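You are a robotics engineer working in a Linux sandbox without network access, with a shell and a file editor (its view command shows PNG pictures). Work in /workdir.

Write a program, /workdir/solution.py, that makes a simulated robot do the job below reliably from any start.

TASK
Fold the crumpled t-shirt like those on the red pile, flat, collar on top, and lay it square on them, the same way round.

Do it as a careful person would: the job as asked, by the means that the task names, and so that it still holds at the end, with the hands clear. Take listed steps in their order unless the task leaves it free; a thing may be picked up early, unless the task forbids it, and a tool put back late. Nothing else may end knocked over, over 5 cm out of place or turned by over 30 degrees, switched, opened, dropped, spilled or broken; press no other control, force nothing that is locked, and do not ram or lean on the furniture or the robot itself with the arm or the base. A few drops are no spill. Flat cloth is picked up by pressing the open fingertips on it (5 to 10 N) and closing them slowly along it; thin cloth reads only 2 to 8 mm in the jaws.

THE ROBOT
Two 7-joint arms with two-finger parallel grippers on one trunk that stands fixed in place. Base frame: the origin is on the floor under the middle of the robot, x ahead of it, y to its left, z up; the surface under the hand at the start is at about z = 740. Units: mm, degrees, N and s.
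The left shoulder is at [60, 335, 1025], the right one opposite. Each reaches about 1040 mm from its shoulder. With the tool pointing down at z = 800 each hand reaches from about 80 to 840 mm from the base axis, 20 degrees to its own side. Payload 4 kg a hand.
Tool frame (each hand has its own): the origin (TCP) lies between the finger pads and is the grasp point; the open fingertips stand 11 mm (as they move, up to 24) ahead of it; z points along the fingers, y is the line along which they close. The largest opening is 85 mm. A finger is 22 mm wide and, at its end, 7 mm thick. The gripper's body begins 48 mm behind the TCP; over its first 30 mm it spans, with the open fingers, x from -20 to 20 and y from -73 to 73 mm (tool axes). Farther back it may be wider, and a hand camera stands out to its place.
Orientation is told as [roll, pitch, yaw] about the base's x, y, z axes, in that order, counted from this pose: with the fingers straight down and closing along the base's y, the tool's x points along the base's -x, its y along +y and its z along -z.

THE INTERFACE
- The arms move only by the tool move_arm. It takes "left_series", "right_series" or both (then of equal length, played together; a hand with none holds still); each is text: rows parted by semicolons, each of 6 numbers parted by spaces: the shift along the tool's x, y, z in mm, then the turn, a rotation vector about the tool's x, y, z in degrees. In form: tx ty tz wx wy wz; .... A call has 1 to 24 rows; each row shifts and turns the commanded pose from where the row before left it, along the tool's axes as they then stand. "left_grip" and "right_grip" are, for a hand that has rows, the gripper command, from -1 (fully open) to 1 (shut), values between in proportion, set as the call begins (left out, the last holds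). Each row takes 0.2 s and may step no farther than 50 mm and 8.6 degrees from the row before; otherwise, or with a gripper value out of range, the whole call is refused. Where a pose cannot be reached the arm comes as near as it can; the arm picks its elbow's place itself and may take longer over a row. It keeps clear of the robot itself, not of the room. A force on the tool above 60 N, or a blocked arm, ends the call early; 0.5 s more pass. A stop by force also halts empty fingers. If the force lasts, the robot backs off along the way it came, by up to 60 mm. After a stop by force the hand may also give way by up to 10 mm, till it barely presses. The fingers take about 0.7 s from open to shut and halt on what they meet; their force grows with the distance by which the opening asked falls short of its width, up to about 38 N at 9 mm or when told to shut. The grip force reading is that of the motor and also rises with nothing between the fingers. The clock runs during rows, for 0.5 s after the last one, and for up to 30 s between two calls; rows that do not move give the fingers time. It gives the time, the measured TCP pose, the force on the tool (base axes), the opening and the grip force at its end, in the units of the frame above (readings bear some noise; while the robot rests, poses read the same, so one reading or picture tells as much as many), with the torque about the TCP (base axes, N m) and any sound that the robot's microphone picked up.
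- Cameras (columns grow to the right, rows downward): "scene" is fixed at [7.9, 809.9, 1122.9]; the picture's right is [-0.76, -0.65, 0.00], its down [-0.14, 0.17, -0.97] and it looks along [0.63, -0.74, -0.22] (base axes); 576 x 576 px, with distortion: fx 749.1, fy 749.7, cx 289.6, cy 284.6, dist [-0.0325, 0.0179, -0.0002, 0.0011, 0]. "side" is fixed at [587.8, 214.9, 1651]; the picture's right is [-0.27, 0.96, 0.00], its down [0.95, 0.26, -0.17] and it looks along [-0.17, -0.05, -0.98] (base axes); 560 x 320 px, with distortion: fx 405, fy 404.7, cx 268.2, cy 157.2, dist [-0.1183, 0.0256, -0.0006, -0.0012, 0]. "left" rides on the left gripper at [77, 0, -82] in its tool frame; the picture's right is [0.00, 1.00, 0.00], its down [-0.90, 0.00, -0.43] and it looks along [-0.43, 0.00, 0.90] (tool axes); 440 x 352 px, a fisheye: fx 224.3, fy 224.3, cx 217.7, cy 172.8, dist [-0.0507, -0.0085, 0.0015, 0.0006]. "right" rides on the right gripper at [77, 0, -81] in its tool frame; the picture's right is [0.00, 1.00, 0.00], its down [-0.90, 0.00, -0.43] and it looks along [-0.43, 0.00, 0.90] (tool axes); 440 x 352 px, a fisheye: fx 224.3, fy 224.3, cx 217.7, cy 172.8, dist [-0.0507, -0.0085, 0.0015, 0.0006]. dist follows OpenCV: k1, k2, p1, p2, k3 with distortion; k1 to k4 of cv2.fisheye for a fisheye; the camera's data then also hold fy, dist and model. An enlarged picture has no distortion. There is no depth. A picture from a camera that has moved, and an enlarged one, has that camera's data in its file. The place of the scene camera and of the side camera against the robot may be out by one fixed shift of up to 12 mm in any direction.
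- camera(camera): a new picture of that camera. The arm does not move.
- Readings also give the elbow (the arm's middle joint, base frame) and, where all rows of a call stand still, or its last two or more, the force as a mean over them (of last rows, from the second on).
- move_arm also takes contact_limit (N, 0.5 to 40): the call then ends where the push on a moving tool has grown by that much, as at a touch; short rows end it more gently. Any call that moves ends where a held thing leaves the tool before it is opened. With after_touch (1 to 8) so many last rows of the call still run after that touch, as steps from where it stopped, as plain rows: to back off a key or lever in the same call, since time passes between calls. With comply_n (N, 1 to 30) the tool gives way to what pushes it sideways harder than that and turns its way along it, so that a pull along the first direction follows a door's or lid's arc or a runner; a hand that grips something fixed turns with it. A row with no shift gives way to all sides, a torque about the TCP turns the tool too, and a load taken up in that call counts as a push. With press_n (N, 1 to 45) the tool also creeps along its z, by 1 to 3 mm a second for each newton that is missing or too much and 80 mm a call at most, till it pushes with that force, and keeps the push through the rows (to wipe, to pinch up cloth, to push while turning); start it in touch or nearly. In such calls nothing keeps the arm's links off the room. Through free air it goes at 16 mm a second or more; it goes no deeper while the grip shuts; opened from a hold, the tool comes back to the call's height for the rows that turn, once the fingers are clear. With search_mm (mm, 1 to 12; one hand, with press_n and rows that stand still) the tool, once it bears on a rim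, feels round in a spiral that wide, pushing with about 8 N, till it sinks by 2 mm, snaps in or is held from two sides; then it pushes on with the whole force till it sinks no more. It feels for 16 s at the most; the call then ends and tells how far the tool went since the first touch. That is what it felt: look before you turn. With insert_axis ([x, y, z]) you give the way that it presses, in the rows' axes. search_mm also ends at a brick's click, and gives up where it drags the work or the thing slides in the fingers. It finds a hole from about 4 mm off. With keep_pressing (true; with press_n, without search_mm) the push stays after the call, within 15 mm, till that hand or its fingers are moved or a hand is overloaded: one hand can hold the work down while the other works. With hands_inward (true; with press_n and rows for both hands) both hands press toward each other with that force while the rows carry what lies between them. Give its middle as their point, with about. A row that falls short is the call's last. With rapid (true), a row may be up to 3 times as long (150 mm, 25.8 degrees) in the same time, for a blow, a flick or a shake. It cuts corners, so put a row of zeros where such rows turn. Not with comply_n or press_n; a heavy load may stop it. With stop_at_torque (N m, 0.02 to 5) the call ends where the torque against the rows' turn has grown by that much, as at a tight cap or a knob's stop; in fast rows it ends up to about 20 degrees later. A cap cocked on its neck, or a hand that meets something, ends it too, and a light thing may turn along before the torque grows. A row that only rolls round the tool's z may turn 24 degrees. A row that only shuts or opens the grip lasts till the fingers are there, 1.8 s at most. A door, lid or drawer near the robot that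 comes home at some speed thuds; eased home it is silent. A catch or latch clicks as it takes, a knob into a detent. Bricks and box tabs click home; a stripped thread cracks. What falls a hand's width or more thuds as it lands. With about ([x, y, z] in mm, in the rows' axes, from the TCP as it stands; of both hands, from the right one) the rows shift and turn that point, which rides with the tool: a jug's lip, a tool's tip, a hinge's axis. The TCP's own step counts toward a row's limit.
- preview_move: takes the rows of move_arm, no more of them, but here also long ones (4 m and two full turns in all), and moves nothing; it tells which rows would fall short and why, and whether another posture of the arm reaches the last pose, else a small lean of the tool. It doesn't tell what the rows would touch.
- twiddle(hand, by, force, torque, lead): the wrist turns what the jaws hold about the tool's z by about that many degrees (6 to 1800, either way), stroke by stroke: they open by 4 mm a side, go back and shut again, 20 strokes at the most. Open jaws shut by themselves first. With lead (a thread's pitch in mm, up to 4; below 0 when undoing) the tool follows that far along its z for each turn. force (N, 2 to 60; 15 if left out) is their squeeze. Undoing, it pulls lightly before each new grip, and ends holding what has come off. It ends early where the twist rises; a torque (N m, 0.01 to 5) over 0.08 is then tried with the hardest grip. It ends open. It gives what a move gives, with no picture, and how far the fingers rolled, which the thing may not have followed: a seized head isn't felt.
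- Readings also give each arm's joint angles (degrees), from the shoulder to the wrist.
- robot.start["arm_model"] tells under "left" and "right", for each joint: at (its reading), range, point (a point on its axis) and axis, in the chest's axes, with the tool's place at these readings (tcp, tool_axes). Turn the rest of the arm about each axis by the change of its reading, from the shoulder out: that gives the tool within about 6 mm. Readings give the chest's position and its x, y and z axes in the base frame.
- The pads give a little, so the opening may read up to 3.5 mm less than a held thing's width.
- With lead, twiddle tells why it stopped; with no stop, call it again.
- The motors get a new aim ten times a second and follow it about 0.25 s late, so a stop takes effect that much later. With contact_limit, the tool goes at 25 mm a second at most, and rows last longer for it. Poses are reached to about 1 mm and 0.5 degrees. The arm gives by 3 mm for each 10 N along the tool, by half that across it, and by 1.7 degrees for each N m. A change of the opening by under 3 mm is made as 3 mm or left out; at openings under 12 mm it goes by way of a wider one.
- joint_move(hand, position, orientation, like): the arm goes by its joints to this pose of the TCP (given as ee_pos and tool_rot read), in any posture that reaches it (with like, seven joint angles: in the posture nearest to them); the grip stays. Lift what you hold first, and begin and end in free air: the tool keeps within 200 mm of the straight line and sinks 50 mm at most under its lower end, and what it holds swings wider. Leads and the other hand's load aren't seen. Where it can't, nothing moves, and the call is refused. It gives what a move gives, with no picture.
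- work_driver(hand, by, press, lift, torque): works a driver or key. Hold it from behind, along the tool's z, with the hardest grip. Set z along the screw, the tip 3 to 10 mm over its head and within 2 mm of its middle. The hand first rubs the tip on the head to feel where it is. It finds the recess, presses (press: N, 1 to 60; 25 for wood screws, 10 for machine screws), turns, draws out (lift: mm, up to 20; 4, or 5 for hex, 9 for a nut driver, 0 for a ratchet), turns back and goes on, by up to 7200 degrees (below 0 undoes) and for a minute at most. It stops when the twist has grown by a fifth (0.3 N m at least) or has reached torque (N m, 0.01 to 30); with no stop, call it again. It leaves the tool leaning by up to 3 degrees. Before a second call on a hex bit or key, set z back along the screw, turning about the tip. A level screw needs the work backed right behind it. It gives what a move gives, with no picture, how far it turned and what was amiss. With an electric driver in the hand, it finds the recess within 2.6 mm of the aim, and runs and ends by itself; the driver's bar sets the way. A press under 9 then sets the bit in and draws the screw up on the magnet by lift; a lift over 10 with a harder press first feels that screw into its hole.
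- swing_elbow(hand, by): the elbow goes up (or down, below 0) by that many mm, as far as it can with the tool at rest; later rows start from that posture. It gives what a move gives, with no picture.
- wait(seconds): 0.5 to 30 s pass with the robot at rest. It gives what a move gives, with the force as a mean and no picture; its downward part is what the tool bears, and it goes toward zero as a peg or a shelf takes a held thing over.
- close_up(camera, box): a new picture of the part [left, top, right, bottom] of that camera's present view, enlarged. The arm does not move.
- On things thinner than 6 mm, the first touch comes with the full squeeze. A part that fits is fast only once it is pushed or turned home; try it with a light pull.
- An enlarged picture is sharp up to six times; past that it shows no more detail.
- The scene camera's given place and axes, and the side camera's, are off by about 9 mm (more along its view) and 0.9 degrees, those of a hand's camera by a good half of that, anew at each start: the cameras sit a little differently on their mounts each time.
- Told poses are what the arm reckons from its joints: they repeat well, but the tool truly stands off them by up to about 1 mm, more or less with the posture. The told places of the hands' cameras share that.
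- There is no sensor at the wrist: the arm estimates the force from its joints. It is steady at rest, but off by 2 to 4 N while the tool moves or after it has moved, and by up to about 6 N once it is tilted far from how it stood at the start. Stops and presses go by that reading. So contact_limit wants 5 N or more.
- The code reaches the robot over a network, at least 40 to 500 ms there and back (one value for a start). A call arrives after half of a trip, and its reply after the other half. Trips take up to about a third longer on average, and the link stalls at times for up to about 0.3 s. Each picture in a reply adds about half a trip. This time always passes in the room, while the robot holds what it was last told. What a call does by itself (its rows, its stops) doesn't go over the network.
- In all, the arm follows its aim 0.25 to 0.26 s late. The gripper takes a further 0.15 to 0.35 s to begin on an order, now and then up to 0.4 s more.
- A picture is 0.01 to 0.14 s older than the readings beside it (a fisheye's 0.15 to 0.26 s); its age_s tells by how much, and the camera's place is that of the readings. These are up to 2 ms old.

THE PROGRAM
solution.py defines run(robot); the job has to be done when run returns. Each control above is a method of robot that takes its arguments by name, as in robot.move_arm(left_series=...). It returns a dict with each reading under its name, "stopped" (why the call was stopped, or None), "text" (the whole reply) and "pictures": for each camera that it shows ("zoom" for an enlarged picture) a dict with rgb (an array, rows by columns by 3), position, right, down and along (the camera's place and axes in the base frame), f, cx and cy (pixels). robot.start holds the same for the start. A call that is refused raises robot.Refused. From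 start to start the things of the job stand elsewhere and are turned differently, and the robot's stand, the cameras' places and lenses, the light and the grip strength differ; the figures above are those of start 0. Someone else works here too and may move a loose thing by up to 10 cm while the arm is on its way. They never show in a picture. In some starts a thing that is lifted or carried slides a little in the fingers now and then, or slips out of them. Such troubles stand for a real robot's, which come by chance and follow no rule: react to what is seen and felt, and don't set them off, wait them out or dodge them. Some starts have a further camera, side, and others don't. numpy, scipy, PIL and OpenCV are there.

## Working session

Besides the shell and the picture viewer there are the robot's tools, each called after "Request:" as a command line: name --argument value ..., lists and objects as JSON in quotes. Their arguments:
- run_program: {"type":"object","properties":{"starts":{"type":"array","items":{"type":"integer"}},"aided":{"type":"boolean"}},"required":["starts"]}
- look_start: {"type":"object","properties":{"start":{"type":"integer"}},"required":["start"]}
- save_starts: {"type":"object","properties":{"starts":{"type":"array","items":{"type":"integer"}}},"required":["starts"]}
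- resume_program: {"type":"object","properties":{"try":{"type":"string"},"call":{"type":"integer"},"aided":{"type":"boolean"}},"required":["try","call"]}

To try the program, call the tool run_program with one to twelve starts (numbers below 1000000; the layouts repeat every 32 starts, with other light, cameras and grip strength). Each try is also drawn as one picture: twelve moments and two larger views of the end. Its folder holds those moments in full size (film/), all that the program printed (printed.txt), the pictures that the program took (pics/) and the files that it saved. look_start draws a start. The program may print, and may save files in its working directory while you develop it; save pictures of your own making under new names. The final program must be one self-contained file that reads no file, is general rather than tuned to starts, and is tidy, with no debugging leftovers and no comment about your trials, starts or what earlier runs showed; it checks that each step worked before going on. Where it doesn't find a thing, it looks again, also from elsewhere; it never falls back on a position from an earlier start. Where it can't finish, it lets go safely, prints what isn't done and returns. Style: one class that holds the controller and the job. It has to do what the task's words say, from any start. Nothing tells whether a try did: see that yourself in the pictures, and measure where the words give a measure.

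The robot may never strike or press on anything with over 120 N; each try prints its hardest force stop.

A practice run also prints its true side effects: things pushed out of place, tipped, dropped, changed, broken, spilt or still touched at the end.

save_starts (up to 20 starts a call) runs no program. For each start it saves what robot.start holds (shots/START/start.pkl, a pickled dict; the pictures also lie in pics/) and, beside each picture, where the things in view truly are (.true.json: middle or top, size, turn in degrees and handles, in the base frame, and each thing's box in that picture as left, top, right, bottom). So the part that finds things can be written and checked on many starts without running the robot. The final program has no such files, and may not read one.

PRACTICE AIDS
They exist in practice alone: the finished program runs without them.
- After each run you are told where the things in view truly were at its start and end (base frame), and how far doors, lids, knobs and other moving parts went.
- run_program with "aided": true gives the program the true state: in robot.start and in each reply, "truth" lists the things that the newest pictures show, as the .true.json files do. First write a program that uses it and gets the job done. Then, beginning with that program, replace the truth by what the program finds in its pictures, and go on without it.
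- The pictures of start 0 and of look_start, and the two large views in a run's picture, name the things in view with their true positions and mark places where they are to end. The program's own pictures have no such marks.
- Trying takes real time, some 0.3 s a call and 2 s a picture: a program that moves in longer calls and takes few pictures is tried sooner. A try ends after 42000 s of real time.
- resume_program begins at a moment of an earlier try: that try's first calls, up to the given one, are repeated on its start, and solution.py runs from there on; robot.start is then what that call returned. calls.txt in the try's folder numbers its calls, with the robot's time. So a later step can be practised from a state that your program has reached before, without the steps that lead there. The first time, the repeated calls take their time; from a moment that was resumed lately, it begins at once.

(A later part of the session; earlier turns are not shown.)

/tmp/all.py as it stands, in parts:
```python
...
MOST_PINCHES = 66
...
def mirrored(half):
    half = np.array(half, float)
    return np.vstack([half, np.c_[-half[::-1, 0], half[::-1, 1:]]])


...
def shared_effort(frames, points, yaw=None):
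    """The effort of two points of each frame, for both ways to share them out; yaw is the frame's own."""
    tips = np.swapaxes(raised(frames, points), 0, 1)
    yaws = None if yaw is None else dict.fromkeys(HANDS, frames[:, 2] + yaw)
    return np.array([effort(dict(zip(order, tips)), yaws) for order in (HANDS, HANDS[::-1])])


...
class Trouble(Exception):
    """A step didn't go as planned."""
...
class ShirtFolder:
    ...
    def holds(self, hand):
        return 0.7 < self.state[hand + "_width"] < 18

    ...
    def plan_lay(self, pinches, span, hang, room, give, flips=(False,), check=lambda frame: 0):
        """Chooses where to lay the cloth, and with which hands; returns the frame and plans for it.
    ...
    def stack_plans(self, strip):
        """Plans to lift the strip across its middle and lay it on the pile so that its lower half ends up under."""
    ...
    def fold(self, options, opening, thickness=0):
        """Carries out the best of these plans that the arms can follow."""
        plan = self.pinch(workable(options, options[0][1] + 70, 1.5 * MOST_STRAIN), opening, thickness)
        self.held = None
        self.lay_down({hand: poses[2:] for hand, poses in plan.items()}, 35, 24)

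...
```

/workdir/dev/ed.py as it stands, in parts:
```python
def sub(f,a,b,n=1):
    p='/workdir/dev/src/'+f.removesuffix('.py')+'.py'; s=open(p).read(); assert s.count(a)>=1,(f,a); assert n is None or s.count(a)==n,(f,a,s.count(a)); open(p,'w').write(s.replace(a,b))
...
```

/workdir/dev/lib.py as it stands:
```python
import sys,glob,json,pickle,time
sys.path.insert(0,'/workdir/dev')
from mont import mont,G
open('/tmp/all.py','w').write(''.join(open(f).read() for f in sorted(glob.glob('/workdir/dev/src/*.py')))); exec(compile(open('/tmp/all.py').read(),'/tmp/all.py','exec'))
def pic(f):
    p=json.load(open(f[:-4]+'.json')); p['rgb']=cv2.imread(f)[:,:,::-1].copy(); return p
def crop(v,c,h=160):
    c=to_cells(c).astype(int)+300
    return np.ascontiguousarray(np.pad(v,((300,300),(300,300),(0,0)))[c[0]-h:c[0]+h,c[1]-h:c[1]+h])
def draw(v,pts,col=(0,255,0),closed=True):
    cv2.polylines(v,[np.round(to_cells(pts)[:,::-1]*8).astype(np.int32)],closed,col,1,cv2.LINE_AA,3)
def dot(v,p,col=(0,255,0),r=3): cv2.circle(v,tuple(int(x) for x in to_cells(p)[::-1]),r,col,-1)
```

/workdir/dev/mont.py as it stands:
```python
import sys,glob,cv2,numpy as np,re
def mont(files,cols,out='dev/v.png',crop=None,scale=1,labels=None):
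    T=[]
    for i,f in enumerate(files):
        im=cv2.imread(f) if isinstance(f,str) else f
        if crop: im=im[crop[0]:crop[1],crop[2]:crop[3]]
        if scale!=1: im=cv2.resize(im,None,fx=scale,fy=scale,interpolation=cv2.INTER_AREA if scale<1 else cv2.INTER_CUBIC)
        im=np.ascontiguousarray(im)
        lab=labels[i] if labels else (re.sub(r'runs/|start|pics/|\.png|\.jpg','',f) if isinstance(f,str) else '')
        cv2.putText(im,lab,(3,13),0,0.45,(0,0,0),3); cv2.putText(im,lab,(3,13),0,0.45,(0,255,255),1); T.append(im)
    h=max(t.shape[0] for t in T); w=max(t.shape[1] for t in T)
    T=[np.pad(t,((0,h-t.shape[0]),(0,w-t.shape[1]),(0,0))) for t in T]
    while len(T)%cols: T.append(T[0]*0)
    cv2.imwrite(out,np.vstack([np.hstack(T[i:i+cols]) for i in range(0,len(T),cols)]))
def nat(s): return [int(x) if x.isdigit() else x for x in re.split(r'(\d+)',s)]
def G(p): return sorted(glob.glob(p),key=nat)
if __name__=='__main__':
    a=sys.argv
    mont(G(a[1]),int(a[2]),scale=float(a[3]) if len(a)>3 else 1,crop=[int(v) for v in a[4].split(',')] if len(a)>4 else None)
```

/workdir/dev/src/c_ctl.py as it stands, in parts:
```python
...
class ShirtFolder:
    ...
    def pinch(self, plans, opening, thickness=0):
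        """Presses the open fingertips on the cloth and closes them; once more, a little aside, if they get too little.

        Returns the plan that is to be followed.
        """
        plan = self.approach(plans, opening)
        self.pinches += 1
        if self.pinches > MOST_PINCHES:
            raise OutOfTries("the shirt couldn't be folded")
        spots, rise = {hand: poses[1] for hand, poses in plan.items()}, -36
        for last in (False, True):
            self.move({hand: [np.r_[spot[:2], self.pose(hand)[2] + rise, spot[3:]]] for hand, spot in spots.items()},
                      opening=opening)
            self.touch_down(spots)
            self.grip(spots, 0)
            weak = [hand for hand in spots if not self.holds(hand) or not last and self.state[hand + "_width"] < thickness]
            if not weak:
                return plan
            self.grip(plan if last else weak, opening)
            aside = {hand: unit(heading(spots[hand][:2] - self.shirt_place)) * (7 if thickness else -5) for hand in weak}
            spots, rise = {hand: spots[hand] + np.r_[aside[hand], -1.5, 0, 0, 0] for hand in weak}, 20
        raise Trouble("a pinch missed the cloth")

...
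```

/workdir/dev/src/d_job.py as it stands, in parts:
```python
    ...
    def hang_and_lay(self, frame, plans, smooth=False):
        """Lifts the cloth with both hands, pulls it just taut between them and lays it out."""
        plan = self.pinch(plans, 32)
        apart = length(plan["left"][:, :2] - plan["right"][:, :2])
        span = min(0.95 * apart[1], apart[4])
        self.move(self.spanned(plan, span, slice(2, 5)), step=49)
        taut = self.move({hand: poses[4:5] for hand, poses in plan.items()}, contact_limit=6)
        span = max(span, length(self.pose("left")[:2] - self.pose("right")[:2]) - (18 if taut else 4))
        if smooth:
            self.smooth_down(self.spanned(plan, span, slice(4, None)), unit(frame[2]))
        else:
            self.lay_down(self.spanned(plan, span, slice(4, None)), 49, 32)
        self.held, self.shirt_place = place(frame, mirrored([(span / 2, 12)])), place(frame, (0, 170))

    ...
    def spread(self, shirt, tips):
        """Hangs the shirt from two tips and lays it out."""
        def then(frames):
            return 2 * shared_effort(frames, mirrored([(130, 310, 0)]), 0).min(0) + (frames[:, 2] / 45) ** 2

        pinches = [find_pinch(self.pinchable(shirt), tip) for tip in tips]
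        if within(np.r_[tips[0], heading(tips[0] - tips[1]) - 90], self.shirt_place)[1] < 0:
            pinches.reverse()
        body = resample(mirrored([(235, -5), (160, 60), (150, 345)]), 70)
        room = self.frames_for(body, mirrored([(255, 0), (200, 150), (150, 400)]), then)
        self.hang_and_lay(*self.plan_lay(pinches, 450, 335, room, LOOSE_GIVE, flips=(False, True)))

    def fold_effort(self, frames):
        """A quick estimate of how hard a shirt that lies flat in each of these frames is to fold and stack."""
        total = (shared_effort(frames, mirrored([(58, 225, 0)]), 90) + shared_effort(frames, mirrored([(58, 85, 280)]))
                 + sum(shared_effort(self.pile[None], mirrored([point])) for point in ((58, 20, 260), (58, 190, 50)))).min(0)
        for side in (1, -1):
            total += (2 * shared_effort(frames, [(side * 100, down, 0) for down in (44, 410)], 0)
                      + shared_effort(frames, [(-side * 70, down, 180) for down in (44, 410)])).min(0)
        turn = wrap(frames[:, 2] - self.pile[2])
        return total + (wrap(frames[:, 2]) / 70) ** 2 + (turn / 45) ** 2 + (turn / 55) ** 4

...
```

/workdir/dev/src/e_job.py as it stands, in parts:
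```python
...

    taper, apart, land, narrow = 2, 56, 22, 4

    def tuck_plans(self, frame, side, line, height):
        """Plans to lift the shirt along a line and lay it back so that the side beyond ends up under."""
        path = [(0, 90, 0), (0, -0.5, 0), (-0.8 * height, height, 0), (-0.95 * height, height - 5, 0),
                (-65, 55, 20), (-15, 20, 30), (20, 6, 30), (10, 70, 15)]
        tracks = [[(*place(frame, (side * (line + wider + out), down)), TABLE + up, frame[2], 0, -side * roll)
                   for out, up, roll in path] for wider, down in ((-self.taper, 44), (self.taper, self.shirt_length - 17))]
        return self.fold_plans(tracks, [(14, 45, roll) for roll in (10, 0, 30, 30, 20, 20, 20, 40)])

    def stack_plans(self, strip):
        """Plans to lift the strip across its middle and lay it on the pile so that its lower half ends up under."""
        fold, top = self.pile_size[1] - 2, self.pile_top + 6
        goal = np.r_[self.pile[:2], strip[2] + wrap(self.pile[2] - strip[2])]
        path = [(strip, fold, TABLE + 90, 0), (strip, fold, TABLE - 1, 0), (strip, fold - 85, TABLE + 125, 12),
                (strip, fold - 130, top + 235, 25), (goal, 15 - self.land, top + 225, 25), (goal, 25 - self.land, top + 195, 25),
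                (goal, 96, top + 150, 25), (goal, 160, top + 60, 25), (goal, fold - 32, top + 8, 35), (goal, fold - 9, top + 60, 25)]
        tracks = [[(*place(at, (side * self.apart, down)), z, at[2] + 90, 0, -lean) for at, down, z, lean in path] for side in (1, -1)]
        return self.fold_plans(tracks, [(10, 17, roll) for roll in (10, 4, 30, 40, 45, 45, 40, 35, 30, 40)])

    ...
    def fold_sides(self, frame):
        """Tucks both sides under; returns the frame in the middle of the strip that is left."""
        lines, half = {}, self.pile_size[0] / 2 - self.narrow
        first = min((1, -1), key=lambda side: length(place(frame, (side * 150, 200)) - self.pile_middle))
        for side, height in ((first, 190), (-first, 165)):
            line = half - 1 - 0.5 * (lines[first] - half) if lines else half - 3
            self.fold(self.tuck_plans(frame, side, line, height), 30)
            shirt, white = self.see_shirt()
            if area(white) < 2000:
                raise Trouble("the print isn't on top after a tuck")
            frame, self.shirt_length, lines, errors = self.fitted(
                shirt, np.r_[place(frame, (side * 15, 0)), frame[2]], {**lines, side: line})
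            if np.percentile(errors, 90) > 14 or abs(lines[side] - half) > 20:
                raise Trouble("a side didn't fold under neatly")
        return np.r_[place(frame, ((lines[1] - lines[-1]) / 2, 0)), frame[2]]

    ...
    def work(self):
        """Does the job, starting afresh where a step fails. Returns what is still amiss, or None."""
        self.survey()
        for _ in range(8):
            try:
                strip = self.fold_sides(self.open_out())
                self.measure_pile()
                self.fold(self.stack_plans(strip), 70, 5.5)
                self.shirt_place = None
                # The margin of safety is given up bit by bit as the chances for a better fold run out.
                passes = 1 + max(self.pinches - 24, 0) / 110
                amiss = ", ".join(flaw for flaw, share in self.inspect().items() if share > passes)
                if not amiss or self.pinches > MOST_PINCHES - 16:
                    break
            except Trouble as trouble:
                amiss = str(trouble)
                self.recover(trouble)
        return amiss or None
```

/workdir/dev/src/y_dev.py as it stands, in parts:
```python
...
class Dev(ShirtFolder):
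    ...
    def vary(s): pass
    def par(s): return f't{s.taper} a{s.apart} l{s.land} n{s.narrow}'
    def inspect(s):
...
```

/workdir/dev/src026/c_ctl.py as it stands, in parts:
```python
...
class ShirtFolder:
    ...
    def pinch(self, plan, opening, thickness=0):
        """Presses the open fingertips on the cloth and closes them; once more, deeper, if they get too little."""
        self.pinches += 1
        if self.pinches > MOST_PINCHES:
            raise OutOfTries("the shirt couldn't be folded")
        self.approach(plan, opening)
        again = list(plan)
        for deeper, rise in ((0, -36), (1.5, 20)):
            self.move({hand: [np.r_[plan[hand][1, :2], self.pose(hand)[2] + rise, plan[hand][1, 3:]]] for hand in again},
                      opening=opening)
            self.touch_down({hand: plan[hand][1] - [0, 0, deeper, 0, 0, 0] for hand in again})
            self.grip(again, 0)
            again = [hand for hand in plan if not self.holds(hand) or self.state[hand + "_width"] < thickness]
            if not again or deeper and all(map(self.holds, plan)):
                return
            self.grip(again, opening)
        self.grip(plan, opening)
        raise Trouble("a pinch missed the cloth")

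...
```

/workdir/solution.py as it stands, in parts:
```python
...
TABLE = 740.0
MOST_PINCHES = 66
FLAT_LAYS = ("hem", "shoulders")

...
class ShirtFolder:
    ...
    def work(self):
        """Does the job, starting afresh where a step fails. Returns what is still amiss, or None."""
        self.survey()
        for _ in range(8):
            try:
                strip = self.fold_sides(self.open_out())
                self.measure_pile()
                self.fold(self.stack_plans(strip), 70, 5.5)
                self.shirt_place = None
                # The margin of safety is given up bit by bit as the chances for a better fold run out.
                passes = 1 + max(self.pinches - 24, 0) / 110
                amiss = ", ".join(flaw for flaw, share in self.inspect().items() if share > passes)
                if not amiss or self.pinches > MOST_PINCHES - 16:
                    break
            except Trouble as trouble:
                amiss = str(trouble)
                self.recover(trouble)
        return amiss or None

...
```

```bash
cd /workdir; cat dev/sl.py; cat dev/thin.py; cat dev/ed.py; cat dev/smoke.py; cat dev/fake.py; ls runs/030_start35 | head -80
```

```text
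from tk import *
for d in G(sys.argv[1]):
    op=None; out=[]
    Ls=open(d+'/log.txt').read().split('\n')
    for i,l in enumerate(Ls):
        if '* OP' in l: op=l.split()[2]; k=0
        elif 'pinch>grip' in l and op in('hem','shoulders','spread','turn_over'):
            P=poses(l); k=0
            if len(P)==2: a0=length(P['L'][0][:2]-P['R'][0][:2]); w0=(P['L'][1],P['R'][1])
        elif re.search(r'(lay_flat|spread|turn_over)>hang_and_lay \d',l):
            k+=1; P=poses(l)
            if len(P)<2: continue
            a=length(P['L'][0][:2]-P['R'][0][:2]); F=[np.array(eval(f)) for f in re.findall(r'F(\[[^]]*\])',l)]; u=(P['L'][0][:2]-P['R'][0][:2])/a; ten=(F[1][:2]-F[0][:2])@u/2
            if k==1: a1=a
            if k==2 or 'left the tool' in l: out.append(f"{op[:3]} {a0:.0f}>{a1:.0f}>{a:.0f} T{ten:.0f}"+(' touch' if 'stopped' in l and 'left the' not in l else '')+(f' SLIP{k} w{w0}' if 'left the tool' in l else ''))
    print(d[9:],' | '.join(o for o in out if not o.startswith('spr') or 'SLIP' in o))
from lib import *
import re
for d in G('runs/029_*')+G('runs/03*'):
    L=open(d+'/log.txt').read().split('\n'); on=False
    for l in L:
        if '* fit' in l: lines=eval(l[l.index('{'):l.index('}')+1])
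        if l.startswith('  * PACKET'): fr=np.array([float(v) for v in l[l.index('[')+1:l.index(']')].split()])
        if 'OP stack' in l: on=True; out=[]; par=l[l.index(']')+2:]
        if on and ('>grip' in l or 'touch_down' in l) and 'pinch' in l:
            for h,p,F,w in re.findall(r'([LR])(\[[^]]*\]) F(\[[^]]*\]) w([\d.]+)',l):
                p=eval(p);F=eval(F); o=within(fr,np.array(p[:2],float)); side=1 if o[0]>0 else -1
                if float(w)<20: out.append(f"{h}{'1st' if list(lines)[0]==side else '2nd'} edge{lines[side]} z{p[2]} p{p[4]} r{p[5]} F{F[2]:.0f} W{w}{'*' if float(w)<5.8 else ''}")
        if on and ('lay_down' in l or 'trouble' in l): on=False; print(d[5:].replace('start',''),par[3:6],' | '.join(out))
def sub(f,a,b,n=1):
    p='/workdir/dev/src/'+f.removesuffix('.py')+'.py'; s=open(p).read(); assert s.count(a)>=1,(f,a); assert n is None or s.count(a)==n,(f,a,s.count(a)); open(p,'w').write(s.replace(a,b))
def cut(f,a,z,b):
    p='/workdir/dev/src/'+f.removesuffix('.py')+'.py'; s=open(p).read(); i=s.index(a); j=s.index(z,i+1) if z else len(s); open(p,'w').write(s[:i]+b+s[j:])
from fake import *
class T(Off):
    def see_shirt(s,height=3): return s.script.pop(0)
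    def pinch(s,plan,opening,thickness=0): return ShirtFolder.pinch(s,plan,opening,thickness)
b=T(FakeRobot()).setup('runs/020_start16',7); sh,wh=b.loose_cloth(b.pic)
def st(d,n,h=3): o=Off(FakeRobot()).setup(d,n); return o.loose_cloth(o.pic,h)
b.script=[st('runs/020_start16',n) for n in (6,7,8,9)]; b.held=None
f=b.open_out(); print(f,b.shirt_length)
f=b.fold_sides(f); print(f,b.shirt_length)
b.fold(b.stack_plans(f),70,5.5); print(b.res[-4:])
b.robot.w['left']=3.; b.state=b.robot.read(); print(b.let_go(),b.shirt_place)
b.take_back()
for f in G('runs/02[69]_*/final*.pkl'):
    s=pickle.load(open(f,'rb')); b=T(FakeRobot()); vars(b).update({k:s[k] for k in('pile','pile_size','pile_top','edges')}); b.look=lambda *a:(None,s['shots'][0]); print(f[9:],{k[-9:]:round(float(v),2) for k,v in b.inspect().items()})
from st import *
class FakeRobot:
    class Refused(Exception): pass
    def __init__(s):
        s.p={'left':np.array([430,620,1044.]),'right':np.array([430,-620,1044.])}; s.a={h:np.diag([-1.,1,-1]) for h in HANDS}; s.w={h:85. for h in HANDS}; s.start=s.read(); s.rows=0
    def read(s):
        r={'t':0,'stopped':None,'text':''}
        for h in HANDS:
            r[h+'_ee_pos']=s.p[h].copy(); r[h+'_tool_rot']=Rotation.from_matrix(s.a[h]*[-1,1,-1]).as_euler('xyz',degrees=True); r[h+'_width']=s.w[h]; r[h+'_ft_force']=np.zeros(3)
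            r[h+'_joint angles']=[-SIDE[h]*heading(s.p[h][:2]-SHOULDER[h][:2])]+[0,0,80,0,80,0]
        return r
    def move_arm(s,**k):
        for h in HANDS:
            if h+'_series' in k:
                R=np.array([[float(v) for v in r.split()] for r in k[h+'_series'].split(';')]); m=3 if k.get('rapid') else 1
                assert len(R)<=24 and length(R[:,:3]).max()<=50*m and length(R[:,3:]).max()<=8.6*m,R
                for r in R: s.p[h]=s.p[h]+s.a[h]@r[:3]; s.a[h]=s.a[h]@Rotation.from_rotvec(r[3:],degrees=True).as_matrix()
                if h+'_grip' in k: s.w[h]=max(3,(1-k[h+'_grip'])*42.5)
        return s.read()
    def preview_move(s,**k): return {'text':''}
    def wait(s,**k): return s.read()
    def joint_move(s,hand,position,orientation,like):
        s.p[hand]=np.array(position); s.a[hand]=Rotation.from_euler('xyz',orientation,degrees=True).as_matrix()*[-1,1,-1]; return s.read()
class Done(BaseException): pass
class Off(ShirtFolder):
    res=[]; ops=[]
    def setup(s,d,n):
        st=pickle.load(open(f'{d}/s{n:02d}.pkl','rb')); s.pic=st.pop('pic'); vars(s).update(st); s.seen=0; s.res=[]; s.ops=[]; return s
    def see_shirt(s,height=3):
        s.seen+=1
        if s.seen>1: raise Done
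        return s.loose_cloth(s.pic)
    def pinch(s,plan,opening,thickness=0):
        s.ops.append(([('hem' if f.f_locals['by_hem'] else 'shoulders') if f.f_code.co_name=='lay_flat' else f.f_code.co_name for f,_ in traceback.walk_stack(sys._getframe()) if f.f_code.co_name in('take_back','draw_out','spread','lay_flat','turn_over','fold')][-1],plan[0])); return super().pinch(plan,opening)
    def plans_for(s,t,g,d=LOOSE_DRIFT):
        r=super().plans_for(t,g,d); s.res.append(f"{r[0][1]:.0f}/{r[0][2]:.1f}"); return r
    def recover(s,t): print('   trouble',t); return super().recover(t)
if __name__=='__main__':
    for d in G(sys.argv[1]):
        for n in range(1,len(G(d+'/s*.pkl'))+1):
            b=Off(FakeRobot()).setup(d,n); t0=time.time()
            if b.loose_cloth(b.pic)[0] is None or area(b.loose_cloth(b.pic)[0])<25000: continue
            if n>1 and b.held is None: b.held=b.shirt_place+np.array([[150,200],[150,-200]])
            try: r=b.open_out()
            except Done: r=None
            op,plan=b.ops[-1] if b.ops else ('FLAT',{})
            print(d[5:],n,op,r if r is not None else b.last_lay,*b.res[-5:],f'{time.time()-t0:.1f}s',[int(wrap(p[1,3]-heading(plan['left'][1,:2]-plan['right'][1,:2]),180)) for p in plan.values()] if op in('hem','shoulders') else '')
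c01.png
c02.png
c03.png
c04.png
c05.png
c06.png
c07.png
c08.png
c09.png
c10.png
c11.png
c12.png
c13.png
c14.png
c15.png
c16.png
c17.png
c18.png
c19.png
calls.txt
film
film.png
final1.pkl
log.txt
pics
printed.txt
s01.pkl
s02.pkl
s03.pkl
s04.pkl
s05.pkl
s06.pkl
s07.pkl
s08.pkl
s09.pkl
s10.pkl
s11.pkl
s12.pkl
s13.pkl
s14.pkl
s15.pkl
s16.pkl
s17.pkl
s18.pkl
solution.py
```

```bash
cd /workdir; python3 dev/thin.py; python3 dev/sz.py 2>&1 | tail -50; cat dev/sz.py; cat dev/fin.py; cat dev/lib.py
```

```text
029_32 a58 L2nd edge85 z743 p-10 r0 F8 W7.2 | R1st edge84 z744 p14 r-1 F10 W8.1
029_32 a66 L1st edge85 z743 p-9 r0 F7 W7.2 | R2nd edge82 z743 p13 r0 F7 W8.1
029_33 a66 L2nd edge89 z744 p-1 r0 F9 W7.2 | R1st edge80 z744 p1 r0 F9 W8.4
029_33 a58 L2nd edge82 z744 p-2 r0 F9 W6.4 | R1st edge85 z744 p0 r0 F10 W7.2
029_34 a58 L2nd edge88 z744 p6 r0 F7 W8.0 | R1st edge83 z744 p-16 r0 F4 W7.6
029_34 a66 L2nd edge92 z744 p5 r1 F8 W7.2 | R1st edge79 z742 p-10 r0 F5 W4.8* | R1st edge79 z742 p-11 r0 F6 W4.0*
029_36 a58 L2nd edge93 z742 p-13 r-1 F8 W4.3* | R1st edge64 z744 p9 r0 F10 W8.0 | L2nd edge93 z741 p-14 r0 F9 W4.3*
029_36 a66 L2nd edge85 z742 p-11 r0 F7 W5.2* | R1st edge80 z743 p3 r0 F6 W4.3* | L2nd edge85 z742 p-11 r0 F7 W4.8* | R1st edge80 z743 p3 r0 F8 W5.2*
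029_38 a58 L2nd edge94 z744 p2 r-1 F9 W8.0 | R1st edge86 z743 p-4 r2 F8 W8.0
029_38 a66 L2nd edge88 z743 p-8 r0 F8 W6.8 | R1st edge83 z742 p11 r-3 F5 W6.8
029_39 a66 L1st edge79 z742 p-11 r0 F5 W7.9 | R2nd edge91 z743 p4 r0 F12 W6.5
029_41 a66 L1st edge86 z742 p-11 r0 F5 W4.4* | R2nd edge80 z743 p3 r0 F9 W6.8 | L1st edge86 z741 p-11 r0 F6 W4.0*
029_41 a58 L1st edge87 z744 p-13 r0 F5 W7.6 | R2nd edge79 z744 p9 r0 F10 W7.2
029_42 a58 L1st edge83 z744 p-12 r0 F8 W7.6 | R2nd edge89 z744 p10 r0 F8 W7.6
029_42 a66 L2nd edge85 z744 p-10 r-16 F3 W4.4* | R1st edge94 z742 p21 r-4 F7 W5.5* | L2nd edge85 z743 p-10 r-16 F5 W4.4*
029_47 a66 L1st edge90 z743 p4 r0 F12 W7.1 | R2nd edge86 z743 p-10 r0 F10 W6.5
029_47 a58 L1st edge96 z744 p-13 r0 F6 W7.8 | R2nd edge92 z743 p9 r-1 F9 W8.4
029_51 a66 L2nd edge88 z743 p4 r0 F9 W4.3* | R1st edge80 z743 p-11 r0 F7 W7.2 | L2nd edge88 z742 p4 r0 F10 W6.1
029_51 a58 L2nd edge85 z744 p5 r0 F12 W7.2 | R1st edge80 z742 p-16 r0 F4 W6.5
029_55 a66 L2nd edge88 z740 p48 r0 F6 W0.3* | R1st edge71 z744 p-13 r12 F8 W6.4 | L2nd edge88 z740 p48 r0 F4 W0.0*
029_55 a66 L2nd edge91 z744 p14 r0 F9 W7.7 | R1st edge84 z743 p-3 r-1 F6 W6.4
029_59 a66 L2nd edge102 z743 p-5 r-1 F8 W6.8 | R1st edge70 z743 p9 r6 F8 W8.1
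030_35 a56 L2nd edge82 z743 p-13 r0 F8 W7.6 | R1st edge82 z743 p11 r-2 F9 W7.2
030_46 a56 L1st edge62 z743 p-15 r0 F6 W6.6 | R2nd edge91 z744 p9 r0 F8 W7.3
030_48 a56 L2nd edge94 z742 p19 r0 F8 W5.6* | R1st edge68 z742 p-7 r0 F7 W4.8* | R1st edge68 z742 p-7 r0 F6 W4.8*
030_48 a56 L2nd edge91 z742 p19 r0 F8 W4.1* | R1st edge80 z743 p-7 r0 F8 W6.9 | L2nd edge91 z742 p19 r0 F10 W4.3*
030_49 a56 L2nd edge90 z744 p13 r0 F8 W8.4 | R1st edge71 z743 p-12 r0 F9 W7.2
030_49 a56 L2nd edge84 z744 p11 r0 F7 W7.5 | R1st edge84 z744 p-13 r0 F8 W7.2
030_50 a56 L1st edge70 z744 p-1 r-2 F5 W7.2 | R2nd edge78 z745 p0 r-15 F5 W4.8* | R2nd edge78 z744 p0 r-15 F6 W6.4
030_50 a56 L1st edge79 z744 p-1 r-2 F7 W7.2 | R2nd edge77 z744 p1 r-14 F10 W6.4
030_54 a56 L2nd edge80 z744 p-2 r0 F8 W8.3 | R1st edge84 z745 p-1 r0 F11 W7.5
030_56 a56 L2nd edge79 z743 p-2 r0 F5 W5.0* | R1st edge78 z743 p0 r0 F5 W6.9 | L2nd edge79 z743 p-2 r0 F6 W5.0*
030_56 a56 L2nd edge84 z744 p-3 r0 F10 W7.3 | R1st edge81 z743 p1 r0 F9 W7.6
030_57 a56 L1st edge81 z744 p0 r0 F11 W7.2 | R2nd edge81 z744 p-7 r1 F5 W6.8
030_57 a56 L2nd edge84 z743 p11 r0 F10 W7.2 | R1st edge76 z743 p-14 r-1 F5 W6.8
030_58 a56 L1st edge73 z743 p-14 r0 F5 W8.1 | R2nd edge80 z742 p11 r0 F8 W4.1* | R2nd edge80 z742 p11 r0 F9 W4.3*
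030_61 a56 L2nd edge79 z743 p-6 r0 F8 W6.5 | R1st edge80 z743 p3 r0 F7 W6.8
030_61 a56 L2nd edge75 z744 p-5 r0 F8 W7.9 | R1st edge75 z745 p2 r-1 F8 W7.6
030_91 a56 L2nd edge77 z745 p2 r0 F8 W8.4 | R1st edge83 z744 p-5 r5 F9 W7.9
030_91 a56 L2nd edge79 z745 p2 r0 F8 W7.2 | R1st edge78 z744 p-4 r4 F10 W6.7
Traceback (most recent call last):
  File "/workdir/dev/sz.py", line 3, in <module>
    for d in G(sys.argv[1]):
               ~~~~~~~~^^^
IndexError: list index out of range
from lib import *
import re
for d in G(sys.argv[1]):
    L=open(d+'/log.txt').read().split('\n'); k=0; w=''
    for i,l in enumerate(L):
        if '* fit' in l: strip=l[l.index('{'):l.index('print')]
        if 'OP stack' in l: w=''
        if '>grip' in l and 'pinch' in l: w=re.findall(r' w([\d.]+)',l) if len(re.findall(r' w([\d.]+)',l))==2 else w
        if '* FINAL' in l:
            k+=1; s=pickle.load(open(f'{d}/final{k}.pkl','rb')); p=s['shots'][0]; view=top_view(p,s['pile_top']+15)
            white=cloth_and_print(view)[1]&(box_distance(within(s['pile'],VIEW_POINTS),np.array([-95,0]),np.array([95,225]))<0)
            shirt=shirt_and_pile(view,white)[0]; o=within(s['pile'],VIEW_POINTS[shirt]); 
            ws=[int(np.ptp(o[(o[:,1]>a)&(o[:,1]<a+25),0])) for a in (35,100,180)]
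            c=np.array(s['truth']['corners'])[:,:2] if s['truth'] else np.zeros((1,2)); c=within(s['pile'],c)
            print(d[9:],k,l[l.index('par')+4:],strip[:50],w,'w',ws,'x',o[:,0].min().round(),o[:,0].max().round(),'y',o[:,1].min().round(),o[:,1].max().round(),'pile',s['pile_size'].round(),'top',s['truth'] and s['truth']['top_z']-782,'worst',round(max(s['r'].values()),2))
from lib import *
def fview(s,p,h,half=170,g=0.85):
    k=int(2*half/g); I=np.indices((k,k)); fr=s['pile']; P=place(fr,np.dstack([half-g*I[1],s['pile_size'][1]/2-half+g*I[0]]))
    px=project(p,np.dstack([P,np.full((k,k),h)])).astype(np.float32); v=cv2.remap(np.ascontiguousarray(p['rgb'][:,:,::-1]),px[...,0],px[...,1],cv2.INTER_CUBIC)
    v=cv2.convertScaleAbs(v,alpha=1.3); o=packet_outline(*s['pile_size']); q=np.c_[(half-o[:,0])/g,(o[:,1]+half-s['pile_size'][1]/2)/g]
    cv2.polylines(v,[q.round().astype(np.int32)],True,(0,255,0),1,cv2.LINE_AA)
    t=s.get('truth')
    if t:
        for nm,p in zip(['H','H','S','S','N'],t['own_corners']+[t['neck']]):
            o=within(fr,np.array(p[:2])); q=(int((half-o[0])/g),int((o[1]+half-s['pile_size'][1]/2)/g)); cv2.circle(v,q,2,(0,255,255),-1); cv2.putText(v,f'{nm}{p[2]-782:.0f}',(q[0]+4,q[1]),0,0.4,(255,255,0),1)
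        cv2.putText(v,f"top {t['top_z']-782:.0f}",(5,k-8),0,0.5,(0,0,0),1)
    return v
if __name__=='__main__':
    T=[];L=[]; side=len(sys.argv)>4
    for f in G(sys.argv[1]+'/final*.pkl'):
        s=pickle.load(open(f,'rb')); L.append(f[5:-4].replace('start','').replace('final',''))
        T.append(cv2.resize(s['shots'][-1]['rgb'][:,:,::-1],(440,int(440*s['shots'][-1]['rgb'].shape[0]/s['shots'][-1]['rgb'].shape[1]))) if side else fview(s,s['shots'][0],s['pile_top']+15))
        if side: T[-1]=np.pad(T[-1],((0,400),(0,0),(0,0)))[:300]
    mont(T,int(sys.argv[2]),labels=L,scale=float(sys.argv[3]))
import sys,glob,json,pickle,time
sys.path.insert(0,'/workdir/dev')
from mont import mont,G
open('/tmp/all.py','w').write(''.join(open(f).read() for f in sorted(glob.glob('/workdir/dev/src/*.py')))); exec(compile(open('/tmp/all.py').read(),'/tmp/all.py','exec'))
def pic(f):
    p=json.load(open(f[:-4]+'.json')); p['rgb']=cv2.imread(f)[:,:,::-1].copy(); return p
def crop(v,c,h=160):
    c=to_cells(c).astype(int)+300
    return np.ascontiguousarray(np.pad(v,((300,300),(300,300),(0,0)))[c[0]-h:c[0]+h,c[1]-h:c[1]+h])
def draw(v,pts,col=(0,255,0),closed=True):
    cv2.polylines(v,[np.round(to_cells(pts)[:,::-1]*8).astype(np.int32)],closed,col,1,cv2.LINE_AA,3)
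def dot(v,p,col=(0,255,0),r=3): cv2.circle(v,tuple(int(x) for x in to_cells(p)[::-1]),r,col,-1)
```

```bash
cd /workdir; head -50 runs/030_start35/calls.txt | cut -c1-260; ls runs/030_start35/pics | head -20; ls runs/030_start35/pics | wc -l; df -h /workdir | tail -1; du -sh runs/030_start35
```

```text
1 6.9 s joint_move
2 15.1 s joint_move
3 16.3 s wait
4 16.4 s camera
5 16.7 s camera
6 19.8 s move_arm
7 20.0 s camera
8 20.2 s close_up
9 23.7 s move_arm
10 23.8 s camera
11 24.0 s close_up
12 26.5 s move_arm
13 26.7 s camera
14 26.9 s close_up
15 29.4 s move_arm
16 29.5 s camera
17 29.7 s close_up
18 33.1 s move_arm
19 33.3 s camera
20 33.5 s close_up
21 36.3 s move_arm
22 36.4 s camera
23 36.7 s close_up
24 39.2 s move_arm
25 39.4 s camera
26 39.6 s close_up
27 42.1 s move_arm
28 42.5 s camera
29 42.7 s close_up
30 45.6 s move_arm
31 45.8 s camera
32 46.0 s close_up
33 49.0 s move_arm
34 55.9 s joint_move
35 61.1 s joint_move
36 62.6 s move_arm
37 62.8 s preview_move
38 63.6 s move_arm
39 66.4 s move_arm
40 72.1 s move_arm
41 77.6 s move_arm
42 81.0 s move_arm
43 85.2 s move_arm
44 86.7 s move_arm
45 87.8 s move_arm
46 90.0 s move_arm
47 90.1 s camera
48 90.4 s close_up
49 94.5 s move_arm
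50 100.2 s joint_move
000_left.json
000_left.png
000_right.json
000_right.png
000_scene.json
000_scene.png
000_side.json
000_side.png
006_left.json
006_left.png
007_right.json
007_right.png
009_right.json
009_right.png
010_zoom.json
010_zoom.png
013_left.json
013_left.png
014_zoom.json
014_zoom.png
128
/dev/vda        252G  3.1G   79G   4% /
29M	runs/030_start35
```

```bash
cd /workdir; python3 dev/sz.py 'runs/030_*'; grep -h FINAL runs/030_*/log.txt | cut -c1-230; python3 dev/fin.py 'runs/030_*' 5 0.9
```

```text
start35 1 t2 a56 l35 n7 {-1: 82, 1: 82} len 425 body [1.4 2.7 5.  6.5]  ['7.6', '7.2'] w [205, 192, 173] x -107.0 101.0 y -16.0 221.0 pile [180. 222.] top 37.0 worst 0.96
start46 1 t2 a56 l20 n7 {1: 62, -1: 91} len 429 body [ 1.8  2.8  5.6 12.5] ['6.6', '7.3'] w [192, 186, 165] x -87.0 107.0 y -9.0 217.0 pile [178. 221.] top 38.0 worst 0.98
start48 1 t2 a56 l20 n4 {-1: 68, 1: 94} len 430 body [2.  3.5 6.2 9.2]  ['5.6', '4.8'] w [210, 185, 168] x -107.0 105.0 y 4.0 228.0 pile [177. 219.] top 50.0 worst 1.84
start48 2 t2 a56 l35 n4 {-1: 80, 1: 91} len 435 body [ 1.4  2.1  4.8 16.7] ['4.1', '6.9'] w [205, 195, 174] x -105.0 102.0 y 3.0 224.0 pile [177. 219.] top 47.0 worst 1.17
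start49 1 t2 a56 l35 n4 {-1: 71, 1: 90} len 425 body [1.  1.9 3.8 8.5]  ['8.4', '7.2'] w [197, 186, 171] x -97.0 101.0 y -8.0 220.0 pile [179. 220.] top 36.0 worst 1.16
start49 2 t2 a56 l20 n4 {-1: 84, 1: 84} len 424 body [1.  1.3 1.9 5.8]  ['7.5', '7.2'] w [200, 188, 176] x -100.0 100.0 y -10.0 219.0 pile [179. 220.] top 37.0 worst 0.62
start50 1 t2 a56 l20 n7 {-1: 70, 1: 78} len 427 body [ 0.8  1.3  3.4 12.6] ['7.2', '4.8'] w [193, 183, 165] x -107.0 87.0 y -10.0 216.0 pile [177. 217.] top 42.0 worst 1.13
start50 2 t2 a56 l35 n7 {-1: 79, 1: 77} len 431 body [1.2 1.8 4.7 7.2]  ['7.2', '6.4'] w [198, 185, 168] x -102.0 98.0 y -10.0 216.0 pile [177. 217.] top 39.0 worst 0.99
start54 1 t2 a56 l20 n7 {-1: 84, 1: 80} len 431 body [1.5 2.7 3.7 7. ]  ['8.3', '7.5'] w [202, 193, 172] x -90.0 112.0 y -3.0 226.0 pile [180. 221.] top 38.0 worst 0.93
start56 1 t2 a56 l20 n4 {-1: 78, 1: 79} len 431 body [0.9 1.3 3.6 9.3]  ['5.0', '6.9'] w [182, 184, 166] x -97.0 96.0 y 3.0 223.0 pile [176. 215.] top 50.0 worst 0.95
start56 2 t2 a56 l35 n4 {-1: 81, 1: 84} len 433 body [ 1.   1.8  4.1 10. ] ['7.3', '7.6'] w [190, 180, 173] x -99.0 91.0 y 2.0 219.0 pile [176. 215.] top 39.0 worst 0.77
start57 1 t2 a56 l35 n4 {-1: 81, 1: 81} len 434 body [ 1.3  2.   4.  11.6] ['7.2', '6.8'] w [186, 180, 168] x -95.0 96.0 y -10.0 217.0 pile [178. 218.] top 34.0 worst 0.73
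start57 2 t2 a56 l20 n4 {-1: 76, 1: 84} len 423 body [0.9 1.8 3.4 6.9]  ['7.2', '6.8'] w [192, 183, 169] x -96.0 97.0 y -1.0 219.0 pile [178. 218.] top 43.0 worst 1.0
start58 1 t2 a56 l20 n7 {1: 73, -1: 80} len 428 body [ 2.3  3.7  8.1 12.8] ['8.1', '4.1'] w [181, 172, 160] x -86.0 96.0 y -1.0 223.0 pile [175. 215.] top 53.0 worst 1.15
start61 1 t2 a56 l35 n4 {-1: 80, 1: 79} len 431 body [1.8 2.4 5.2 9. ]  ['6.5', '6.8'] w [210, 202, 170] x -107.0 104.0 y -6.0 220.0 pile [178. 220.] top 43.0 worst 1.14
start61 2 t2 a56 l20 n4 {-1: 75, 1: 75} len 431 body [1.9 3.2 5.1 7.7]  ['7.9', '7.6'] w [188, 178, 170] x -94.0 95.0 y 1.0 225.0 pile [178. 220.] top 41.0 worst 0.69
start91 1 t2 a56 l35 n7 {-1: 83, 1: 77} len 438 body [1.1 1.8 2.5 4.3]  ['8.4', '7.9'] w [184, 174, 167] x -87.0 97.0 y -5.0 216.0 pile [176. 217.] top 40.0 worst 0.74
start91 2 t2 a56 l20 n7 {-1: 78, 1: 79} len 438 body [1.  1.6 3.9 7.6]  ['7.2', '6.7'] w [189, 184, 167] x -102.0 87.0 y 2.0 222.0 pile [176. 217.] top 41.0 worst 1.22
  * FINAL 1 {'ize is off': 0.79, 'sticks out': 0.62, "n't square": 0.96, "n't smooth": 0.83, 'the middle': 0.04, 'es are off': 0.7, 'lies askew': 0.13, ' has moved': 0.0} pile [540.1 -20.6   4.5] [180.1 222.1] 760 par t2 a56 l35 n
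  * FINAL 1 {'ize is off': 0.33, 'sticks out': 0.79, "n't square": 0.98, "n't smooth": 0.89, 'the middle': 0.81, 'es are off': 0.73, 'lies askew': 0.01, ' has moved': 0.0} pile [512.5 109.8   0.6] [178.2 221. ] 767 par t2 a56 l20 
  * FINAL 1 {'ize is off': 0.99, 'sticks out': 1.84, "n't square": 0.97, "n't smooth": 1.06, 'the middle': 0.17, 'es are off': 0.74, 'lies askew': 0.97, ' has moved': 0.0} pile [ 707.6 -433.1   10.2] [177.4 218.7] 777 par t2 a56 l
  * FINAL 2 {'ize is off': 0.91, 'sticks out': 1.17, "n't square": 0.6, "n't smooth": 0.87, 'the middle': 0.04, 'es are off': 0.62, 'lies askew': 0.06, ' has moved': 0.0} pile [ 707.7 -433.6   10.2] [177.4 218.7] 777 par t2 a56 l3
  * FINAL 1 {'ize is off': 0.39, 'sticks out': 1.16, "n't square": 0.4, "n't smooth": 0.51, 'the middle': 0.54, 'es are off': 0.41, 'lies askew': 0.16, ' has moved': 0.0} pile [ 747.3 -221.6   29.1] [179.3 220.2] 775 par t2 a56 l3
  * FINAL 2 {'ize is off': 0.51, 'sticks out': 0.48, "n't square": 0.62, "n't smooth": 0.61, 'the middle': 0.05, 'es are off': 0.36, 'lies askew': 0.26, ' has moved': 0.0} pile [ 747.4 -221.9   29.1] [179.3 220.2] 775 par t2 a56 l
  * FINAL 1 {'ize is off': 0.27, 'sticks out': 0.66, "n't square": 0.71, "n't smooth": 1.13, 'the middle': 0.94, 'es are off': 0.74, 'lies askew': 0.2, ' has moved': 0.0} pile [524.4 -45.8  15. ] [176.8 216.9] 761 par t2 a56 l20 n
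  * FINAL 2 {'ize is off': 0.63, 'sticks out': 0.99, "n't square": 0.8, "n't smooth": 0.62, 'the middle': 0.63, 'es are off': 0.52, 'lies askew': 0.15, ' has moved': 0.0} pile [524.2 -45.6  15.2] [176.8 216.9] 761 par t2 a56 l35 n
  * FINAL 1 {'ize is off': 0.56, 'sticks out': 0.79, "n't square": 0.52, "n't smooth": 0.79, 'the middle': 0.27, 'es are off': 0.93, 'lies askew': 0.68, ' has moved': 0.0} pile [ 567.2 -418.5  -30.8] [179.6 221.1] 775 par t2 a56 l
  * FINAL 1 {'ize is off': 0.57, 'sticks out': 0.69, "n't square": 0.49, "n't smooth": 0.95, 'the middle': 0.63, 'es are off': 0.33, 'lies askew': 0.01, ' has moved': 0.0} pile [ 858.4 -234.2   -1.5] [175.6 215.4] 779 par t2 a56 l
  * FINAL 2 {'ize is off': 0.51, 'sticks out': 0.3, "n't square": 0.73, "n't smooth": 0.69, 'the middle': 0.77, 'es are off': 0.37, 'lies askew': 0.03, ' has moved': 0.0} pile [ 858.  -234.9   -1.9] [175.6 215.4] 779 par t2 a56 l3
  * FINAL 1 {'ize is off': 0.24, 'sticks out': 0.57, "n't square": 0.73, "n't smooth": 0.69, 'the middle': 0.06, 'es are off': 0.28, 'lies askew': 0.29, ' has moved': 0.0} pile [542.2  10.5  35.1] [177.9 218.1] 770 par t2 a56 l35 
  * FINAL 2 {'ize is off': 0.51, 'sticks out': 0.61, "n't square": 0.68, "n't smooth": 0.84, 'the middle': 1.0, 'es are off': 0.22, 'lies askew': 0.21, ' has moved': 0.0} pile [542.3   9.9  34.9] [177.9 218.1] 770 par t2 a56 l20 n
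  * FINAL 1 {'ize is off': 0.4, 'sticks out': 0.64, "n't square": 0.88, "n't smooth": 1.15, 'the middle': 0.4, 'es are off': 0.27, 'lies askew': 0.22, ' has moved': 0.0} pile [580.6 128.7 -31.5] [174.6 215.3] 781 par t2 a56 l20 n7
  * FINAL 1 {'ize is off': 1.03, 'sticks out': 1.14, "n't square": 0.91, "n't smooth": 1.08, 'the middle': 0.33, 'es are off': 0.72, 'lies askew': 0.48, ' has moved': 0.0} pile [ 802.8 -364.6  -17.8] [178.4 220. ] 776 par t2 a56 l
  * FINAL 2 {'ize is off': 0.46, 'sticks out': 0.43, "n't square": 0.64, "n't smooth": 0.69, 'the middle': 0.06, 'es are off': 0.28, 'lies askew': 0.11, ' has moved': 0.0} pile [ 802.2 -364.5  -17.5] [178.4 220. ] 776 par t2 a56 l
  * FINAL 1 {'ize is off': 0.47, 'sticks out': 0.56, "n't square": 0.33, "n't smooth": 0.74, 'the middle': 0.07, 'es are off': 0.25, 'lies askew': 0.16, ' has moved': 0.0} pile [632.2 -28.2  20.2] [176.4 217.1] 777 par t2 a56 l35 
  * FINAL 2 {'ize is off': 0.44, 'sticks out': 0.56, "n't square": 0.81, "n't smooth": 1.22, 'the middle': 0.02, 'es are off': 0.52, 'lies askew': 0.05, ' has moved': 0.0} pile [632.1 -27.7  20.3] [176.4 217.1] 777 par t2 a56 l20 
```

```bash
cd /workdir/dev; cat > t2.py <<'EOF'
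from ed import *
sub('e_job','''    taper, apart, land, narrow = 2, 56, 22, 4

''','')
sub('e_job','((-self.taper, 44), (self.taper, self.shirt_length - 17))','((-2, 44), (2, self.shirt_length - 17))')
sub('e_job','(goal, 15 - self.land, top + 225, 25), (goal, 25 - self.land, top + 195, 25)','(goal, -17, top + 225, 25), (goal, -7, top + 195, 25)')
sub('e_job','side * self.apart','side * 56')
sub('e_job','self.pile_size[0] / 2 - self.narrow','self.pile_size[0] / 2 - 5')
sub('d_job','''mirrored([(58, 225, 0)]), 90) + shared_effort(frames, mirrored([(58, 85, 280)]))''','''mirrored([(56, 225, 0)]), 90) + shared_effort(frames, mirrored([(56, 85, 280)]))''')
sub('d_job','((58, 20, 260), (58, 190, 50))','((56, 20, 260), (56, 190, 50))')
sub('d_job','for hand, poses in plan.items()}, contact_limit=6)','for hand, poses in plan.items()}, step=2.8, contact_limit=6)')
sub('d_job','self.plan_lay(pinches, 450, 335','self.plan_lay(pinches, 438, 335')
sub('c_ctl','''if not self.holds(hand) or not last and self.state[hand + "_width"] < thickness]''','''if not self.holds(hand) or self.state[hand + "_width"] < thickness]''')
sub('c_ctl','''raise Trouble("a pinch missed the cloth")''','''raise Trouble("a pinch got too little cloth")''')
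sub('e_job','''                self.fold(self.stack_plans(strip), 70, 5.5)
''','''                # A thin pinch has missed the side that is tucked under, which would fall open.
                self.fold(self.stack_plans(strip), 70, thickness=5.8 if self.pinches < MOST_PINCHES - 16 else 0)
''')
sub('y_dev',"return f't{s.taper} a{s.apart} l{s.land} n{s.narrow}'","return ''")
EOF
python3 t2.py; cd ..; python3 dev/smoke.py 2>&1 | tail -12 | cut -c1-200
```

```text
Traceback (most recent call last):
  File "/workdir/dev/smoke.py", line 10, in <module>
    b.fold(b.stack_plans(f),70,5.5); print(b.res[-4:])
    ~~~~~~^^^^^^^^^^^^^^^^^^^^^^^^^
  File "/tmp/all.py", line 1315, in fold
    plan = self.pinch(workable(options, options[0][1] + 70, 1.5 * MOST_STRAIN), opening, thickness)
  File "/workdir/dev/smoke.py", line 4, in pinch
    def pinch(s,plan,opening,thickness=0): return ShirtFolder.pinch(s,plan,opening,thickness)
                                                  ~~~~~~~~~~~~~~~~~^^^^^^^^^^^^^^^^^^^^^^^^^^
  File "/tmp/all.py", line 777, in pinch
    raise Trouble("a pinch got too little cloth")
lib.Trouble: a pinch got too little cloth
```

```bash
cd /workdir/dev; cat > t2.py <<'EOF'
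from ed import *
sub('a_head','MOST_PINCHES = 66\n','MOST_PINCHES = 74\nLAST_CHANCE = 50  # after so many pinches, a fold is kept however it turns out\n')
sub('e_job','self.pinches < MOST_PINCHES - 16','self.pinches < LAST_CHANCE')
sub('e_job','self.pinches > MOST_PINCHES - 16','self.pinches > LAST_CHANCE')
sub('e_job','for _ in range(8):\n            try:\n                strip','for _ in range(12):\n            try:\n                strip')
EOF
python3 t2.py; sed -i 's/70,5.5)/70,2)/' smoke.py; cd ..; python3 dev/smoke.py 2>&1 | tail -8 | cut -c1-200; cat dev/src/[a-f]*.py > solution.py; python3 -m py_compile solution.py; python3 -m pyflakes solution.py 2>&1 | head; grep -n "open(\|print(\|pickle\|import " solution.py; cp solution.py dev/solution031.py; cp -r dev/src dev/src031
```

```text
start41/final1.pkl {'ze is off': 0.98, 'ticks out': 0.55, "'t square": 1.48, "'t smooth": 1.28, 'he middle': 0.63, 's are off': 0.74, 'ies askew': 0.7, 'has moved': 0.0}
start41/final2.pkl {'ze is off': 0.79, 'ticks out': 1.0, "'t square": 0.5, "'t smooth": 0.5, 'he middle': 0.22, 's are off': 0.56, 'ies askew': 0.02, 'has moved': 0.0}
start42/final1.pkl {'ze is off': 0.32, 'ticks out': 0.64, "'t square": 0.4, "'t smooth": 0.86, 'he middle': 0.12, 's are off': 0.45, 'ies askew': 0.3, 'has moved': 0.0}
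start47/final1.pkl {'ze is off': 1.3, 'ticks out': 1.78, "'t square": 0.79, "'t smooth": 0.77, 'he middle': 0.67, 's are off': 0.92, 'ies askew': 0.44, 'has moved': 0.0}
start47/final2.pkl {'ze is off': 1.52, 'ticks out': 0.7, "'t square": 0.86, "'t smooth": 0.67, 'he middle': 0.64, 's are off': 1.2, 'ies askew': 0.68, 'has moved': 0.0}
start51/final1.pkl {'ze is off': 0.72, 'ticks out': 0.92, "'t square": 0.56, "'t smooth": 0.88, 'he middle': 0.09, 's are off': 0.86, 'ies askew': 0.08, 'has moved': 0.0}
start51/final2.pkl {'ze is off': 0.47, 'ticks out': 1.35, "'t square": 0.7, "'t smooth": 0.75, 'he middle': 0.67, 's are off': 0.66, 'ies askew': 0.1, 'has moved': 0.0}
start55/final1.pkl {'ze is off': 0.54, 'ticks out': 0.35, "'t square": 0.71, "'t smooth": 0.56, 'he middle': 0.09, 's are off': 0.5, 'ies askew': 0.25, 'has moved': 0.0}
python3.13: No module named pyflakes
11:import itertools
12:from contextlib import suppress
14:import cv2
15:import numpy as np
16:from scipy import ndimage, optimize
17:from scipy.spatial.transform import Rotation
355:def cloth_and_print(view):
367:    stack = max(regions(cloth_and_print(view)[0], 0), key=lambda part: area(part & grown(white, 20)))
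445:    cloth, white = cloth_and_print(view)
866:                white = cloth_and_print(top_view(picture, self.pile_top))[1] & near_pile
896:        cloth, white = cloth_and_print(top_view(picture, TABLE + height))
1339:        white = cloth_and_print(top_view(picture, self.pile_top + 30))[1] & (self.pile_distance(VIEW_POINTS) < 0)
1386:    print(f"Not done: the shirt doesn't lie neatly on the pile ({amiss})." if amiss else "The shirt lies folded on the pile.")
```

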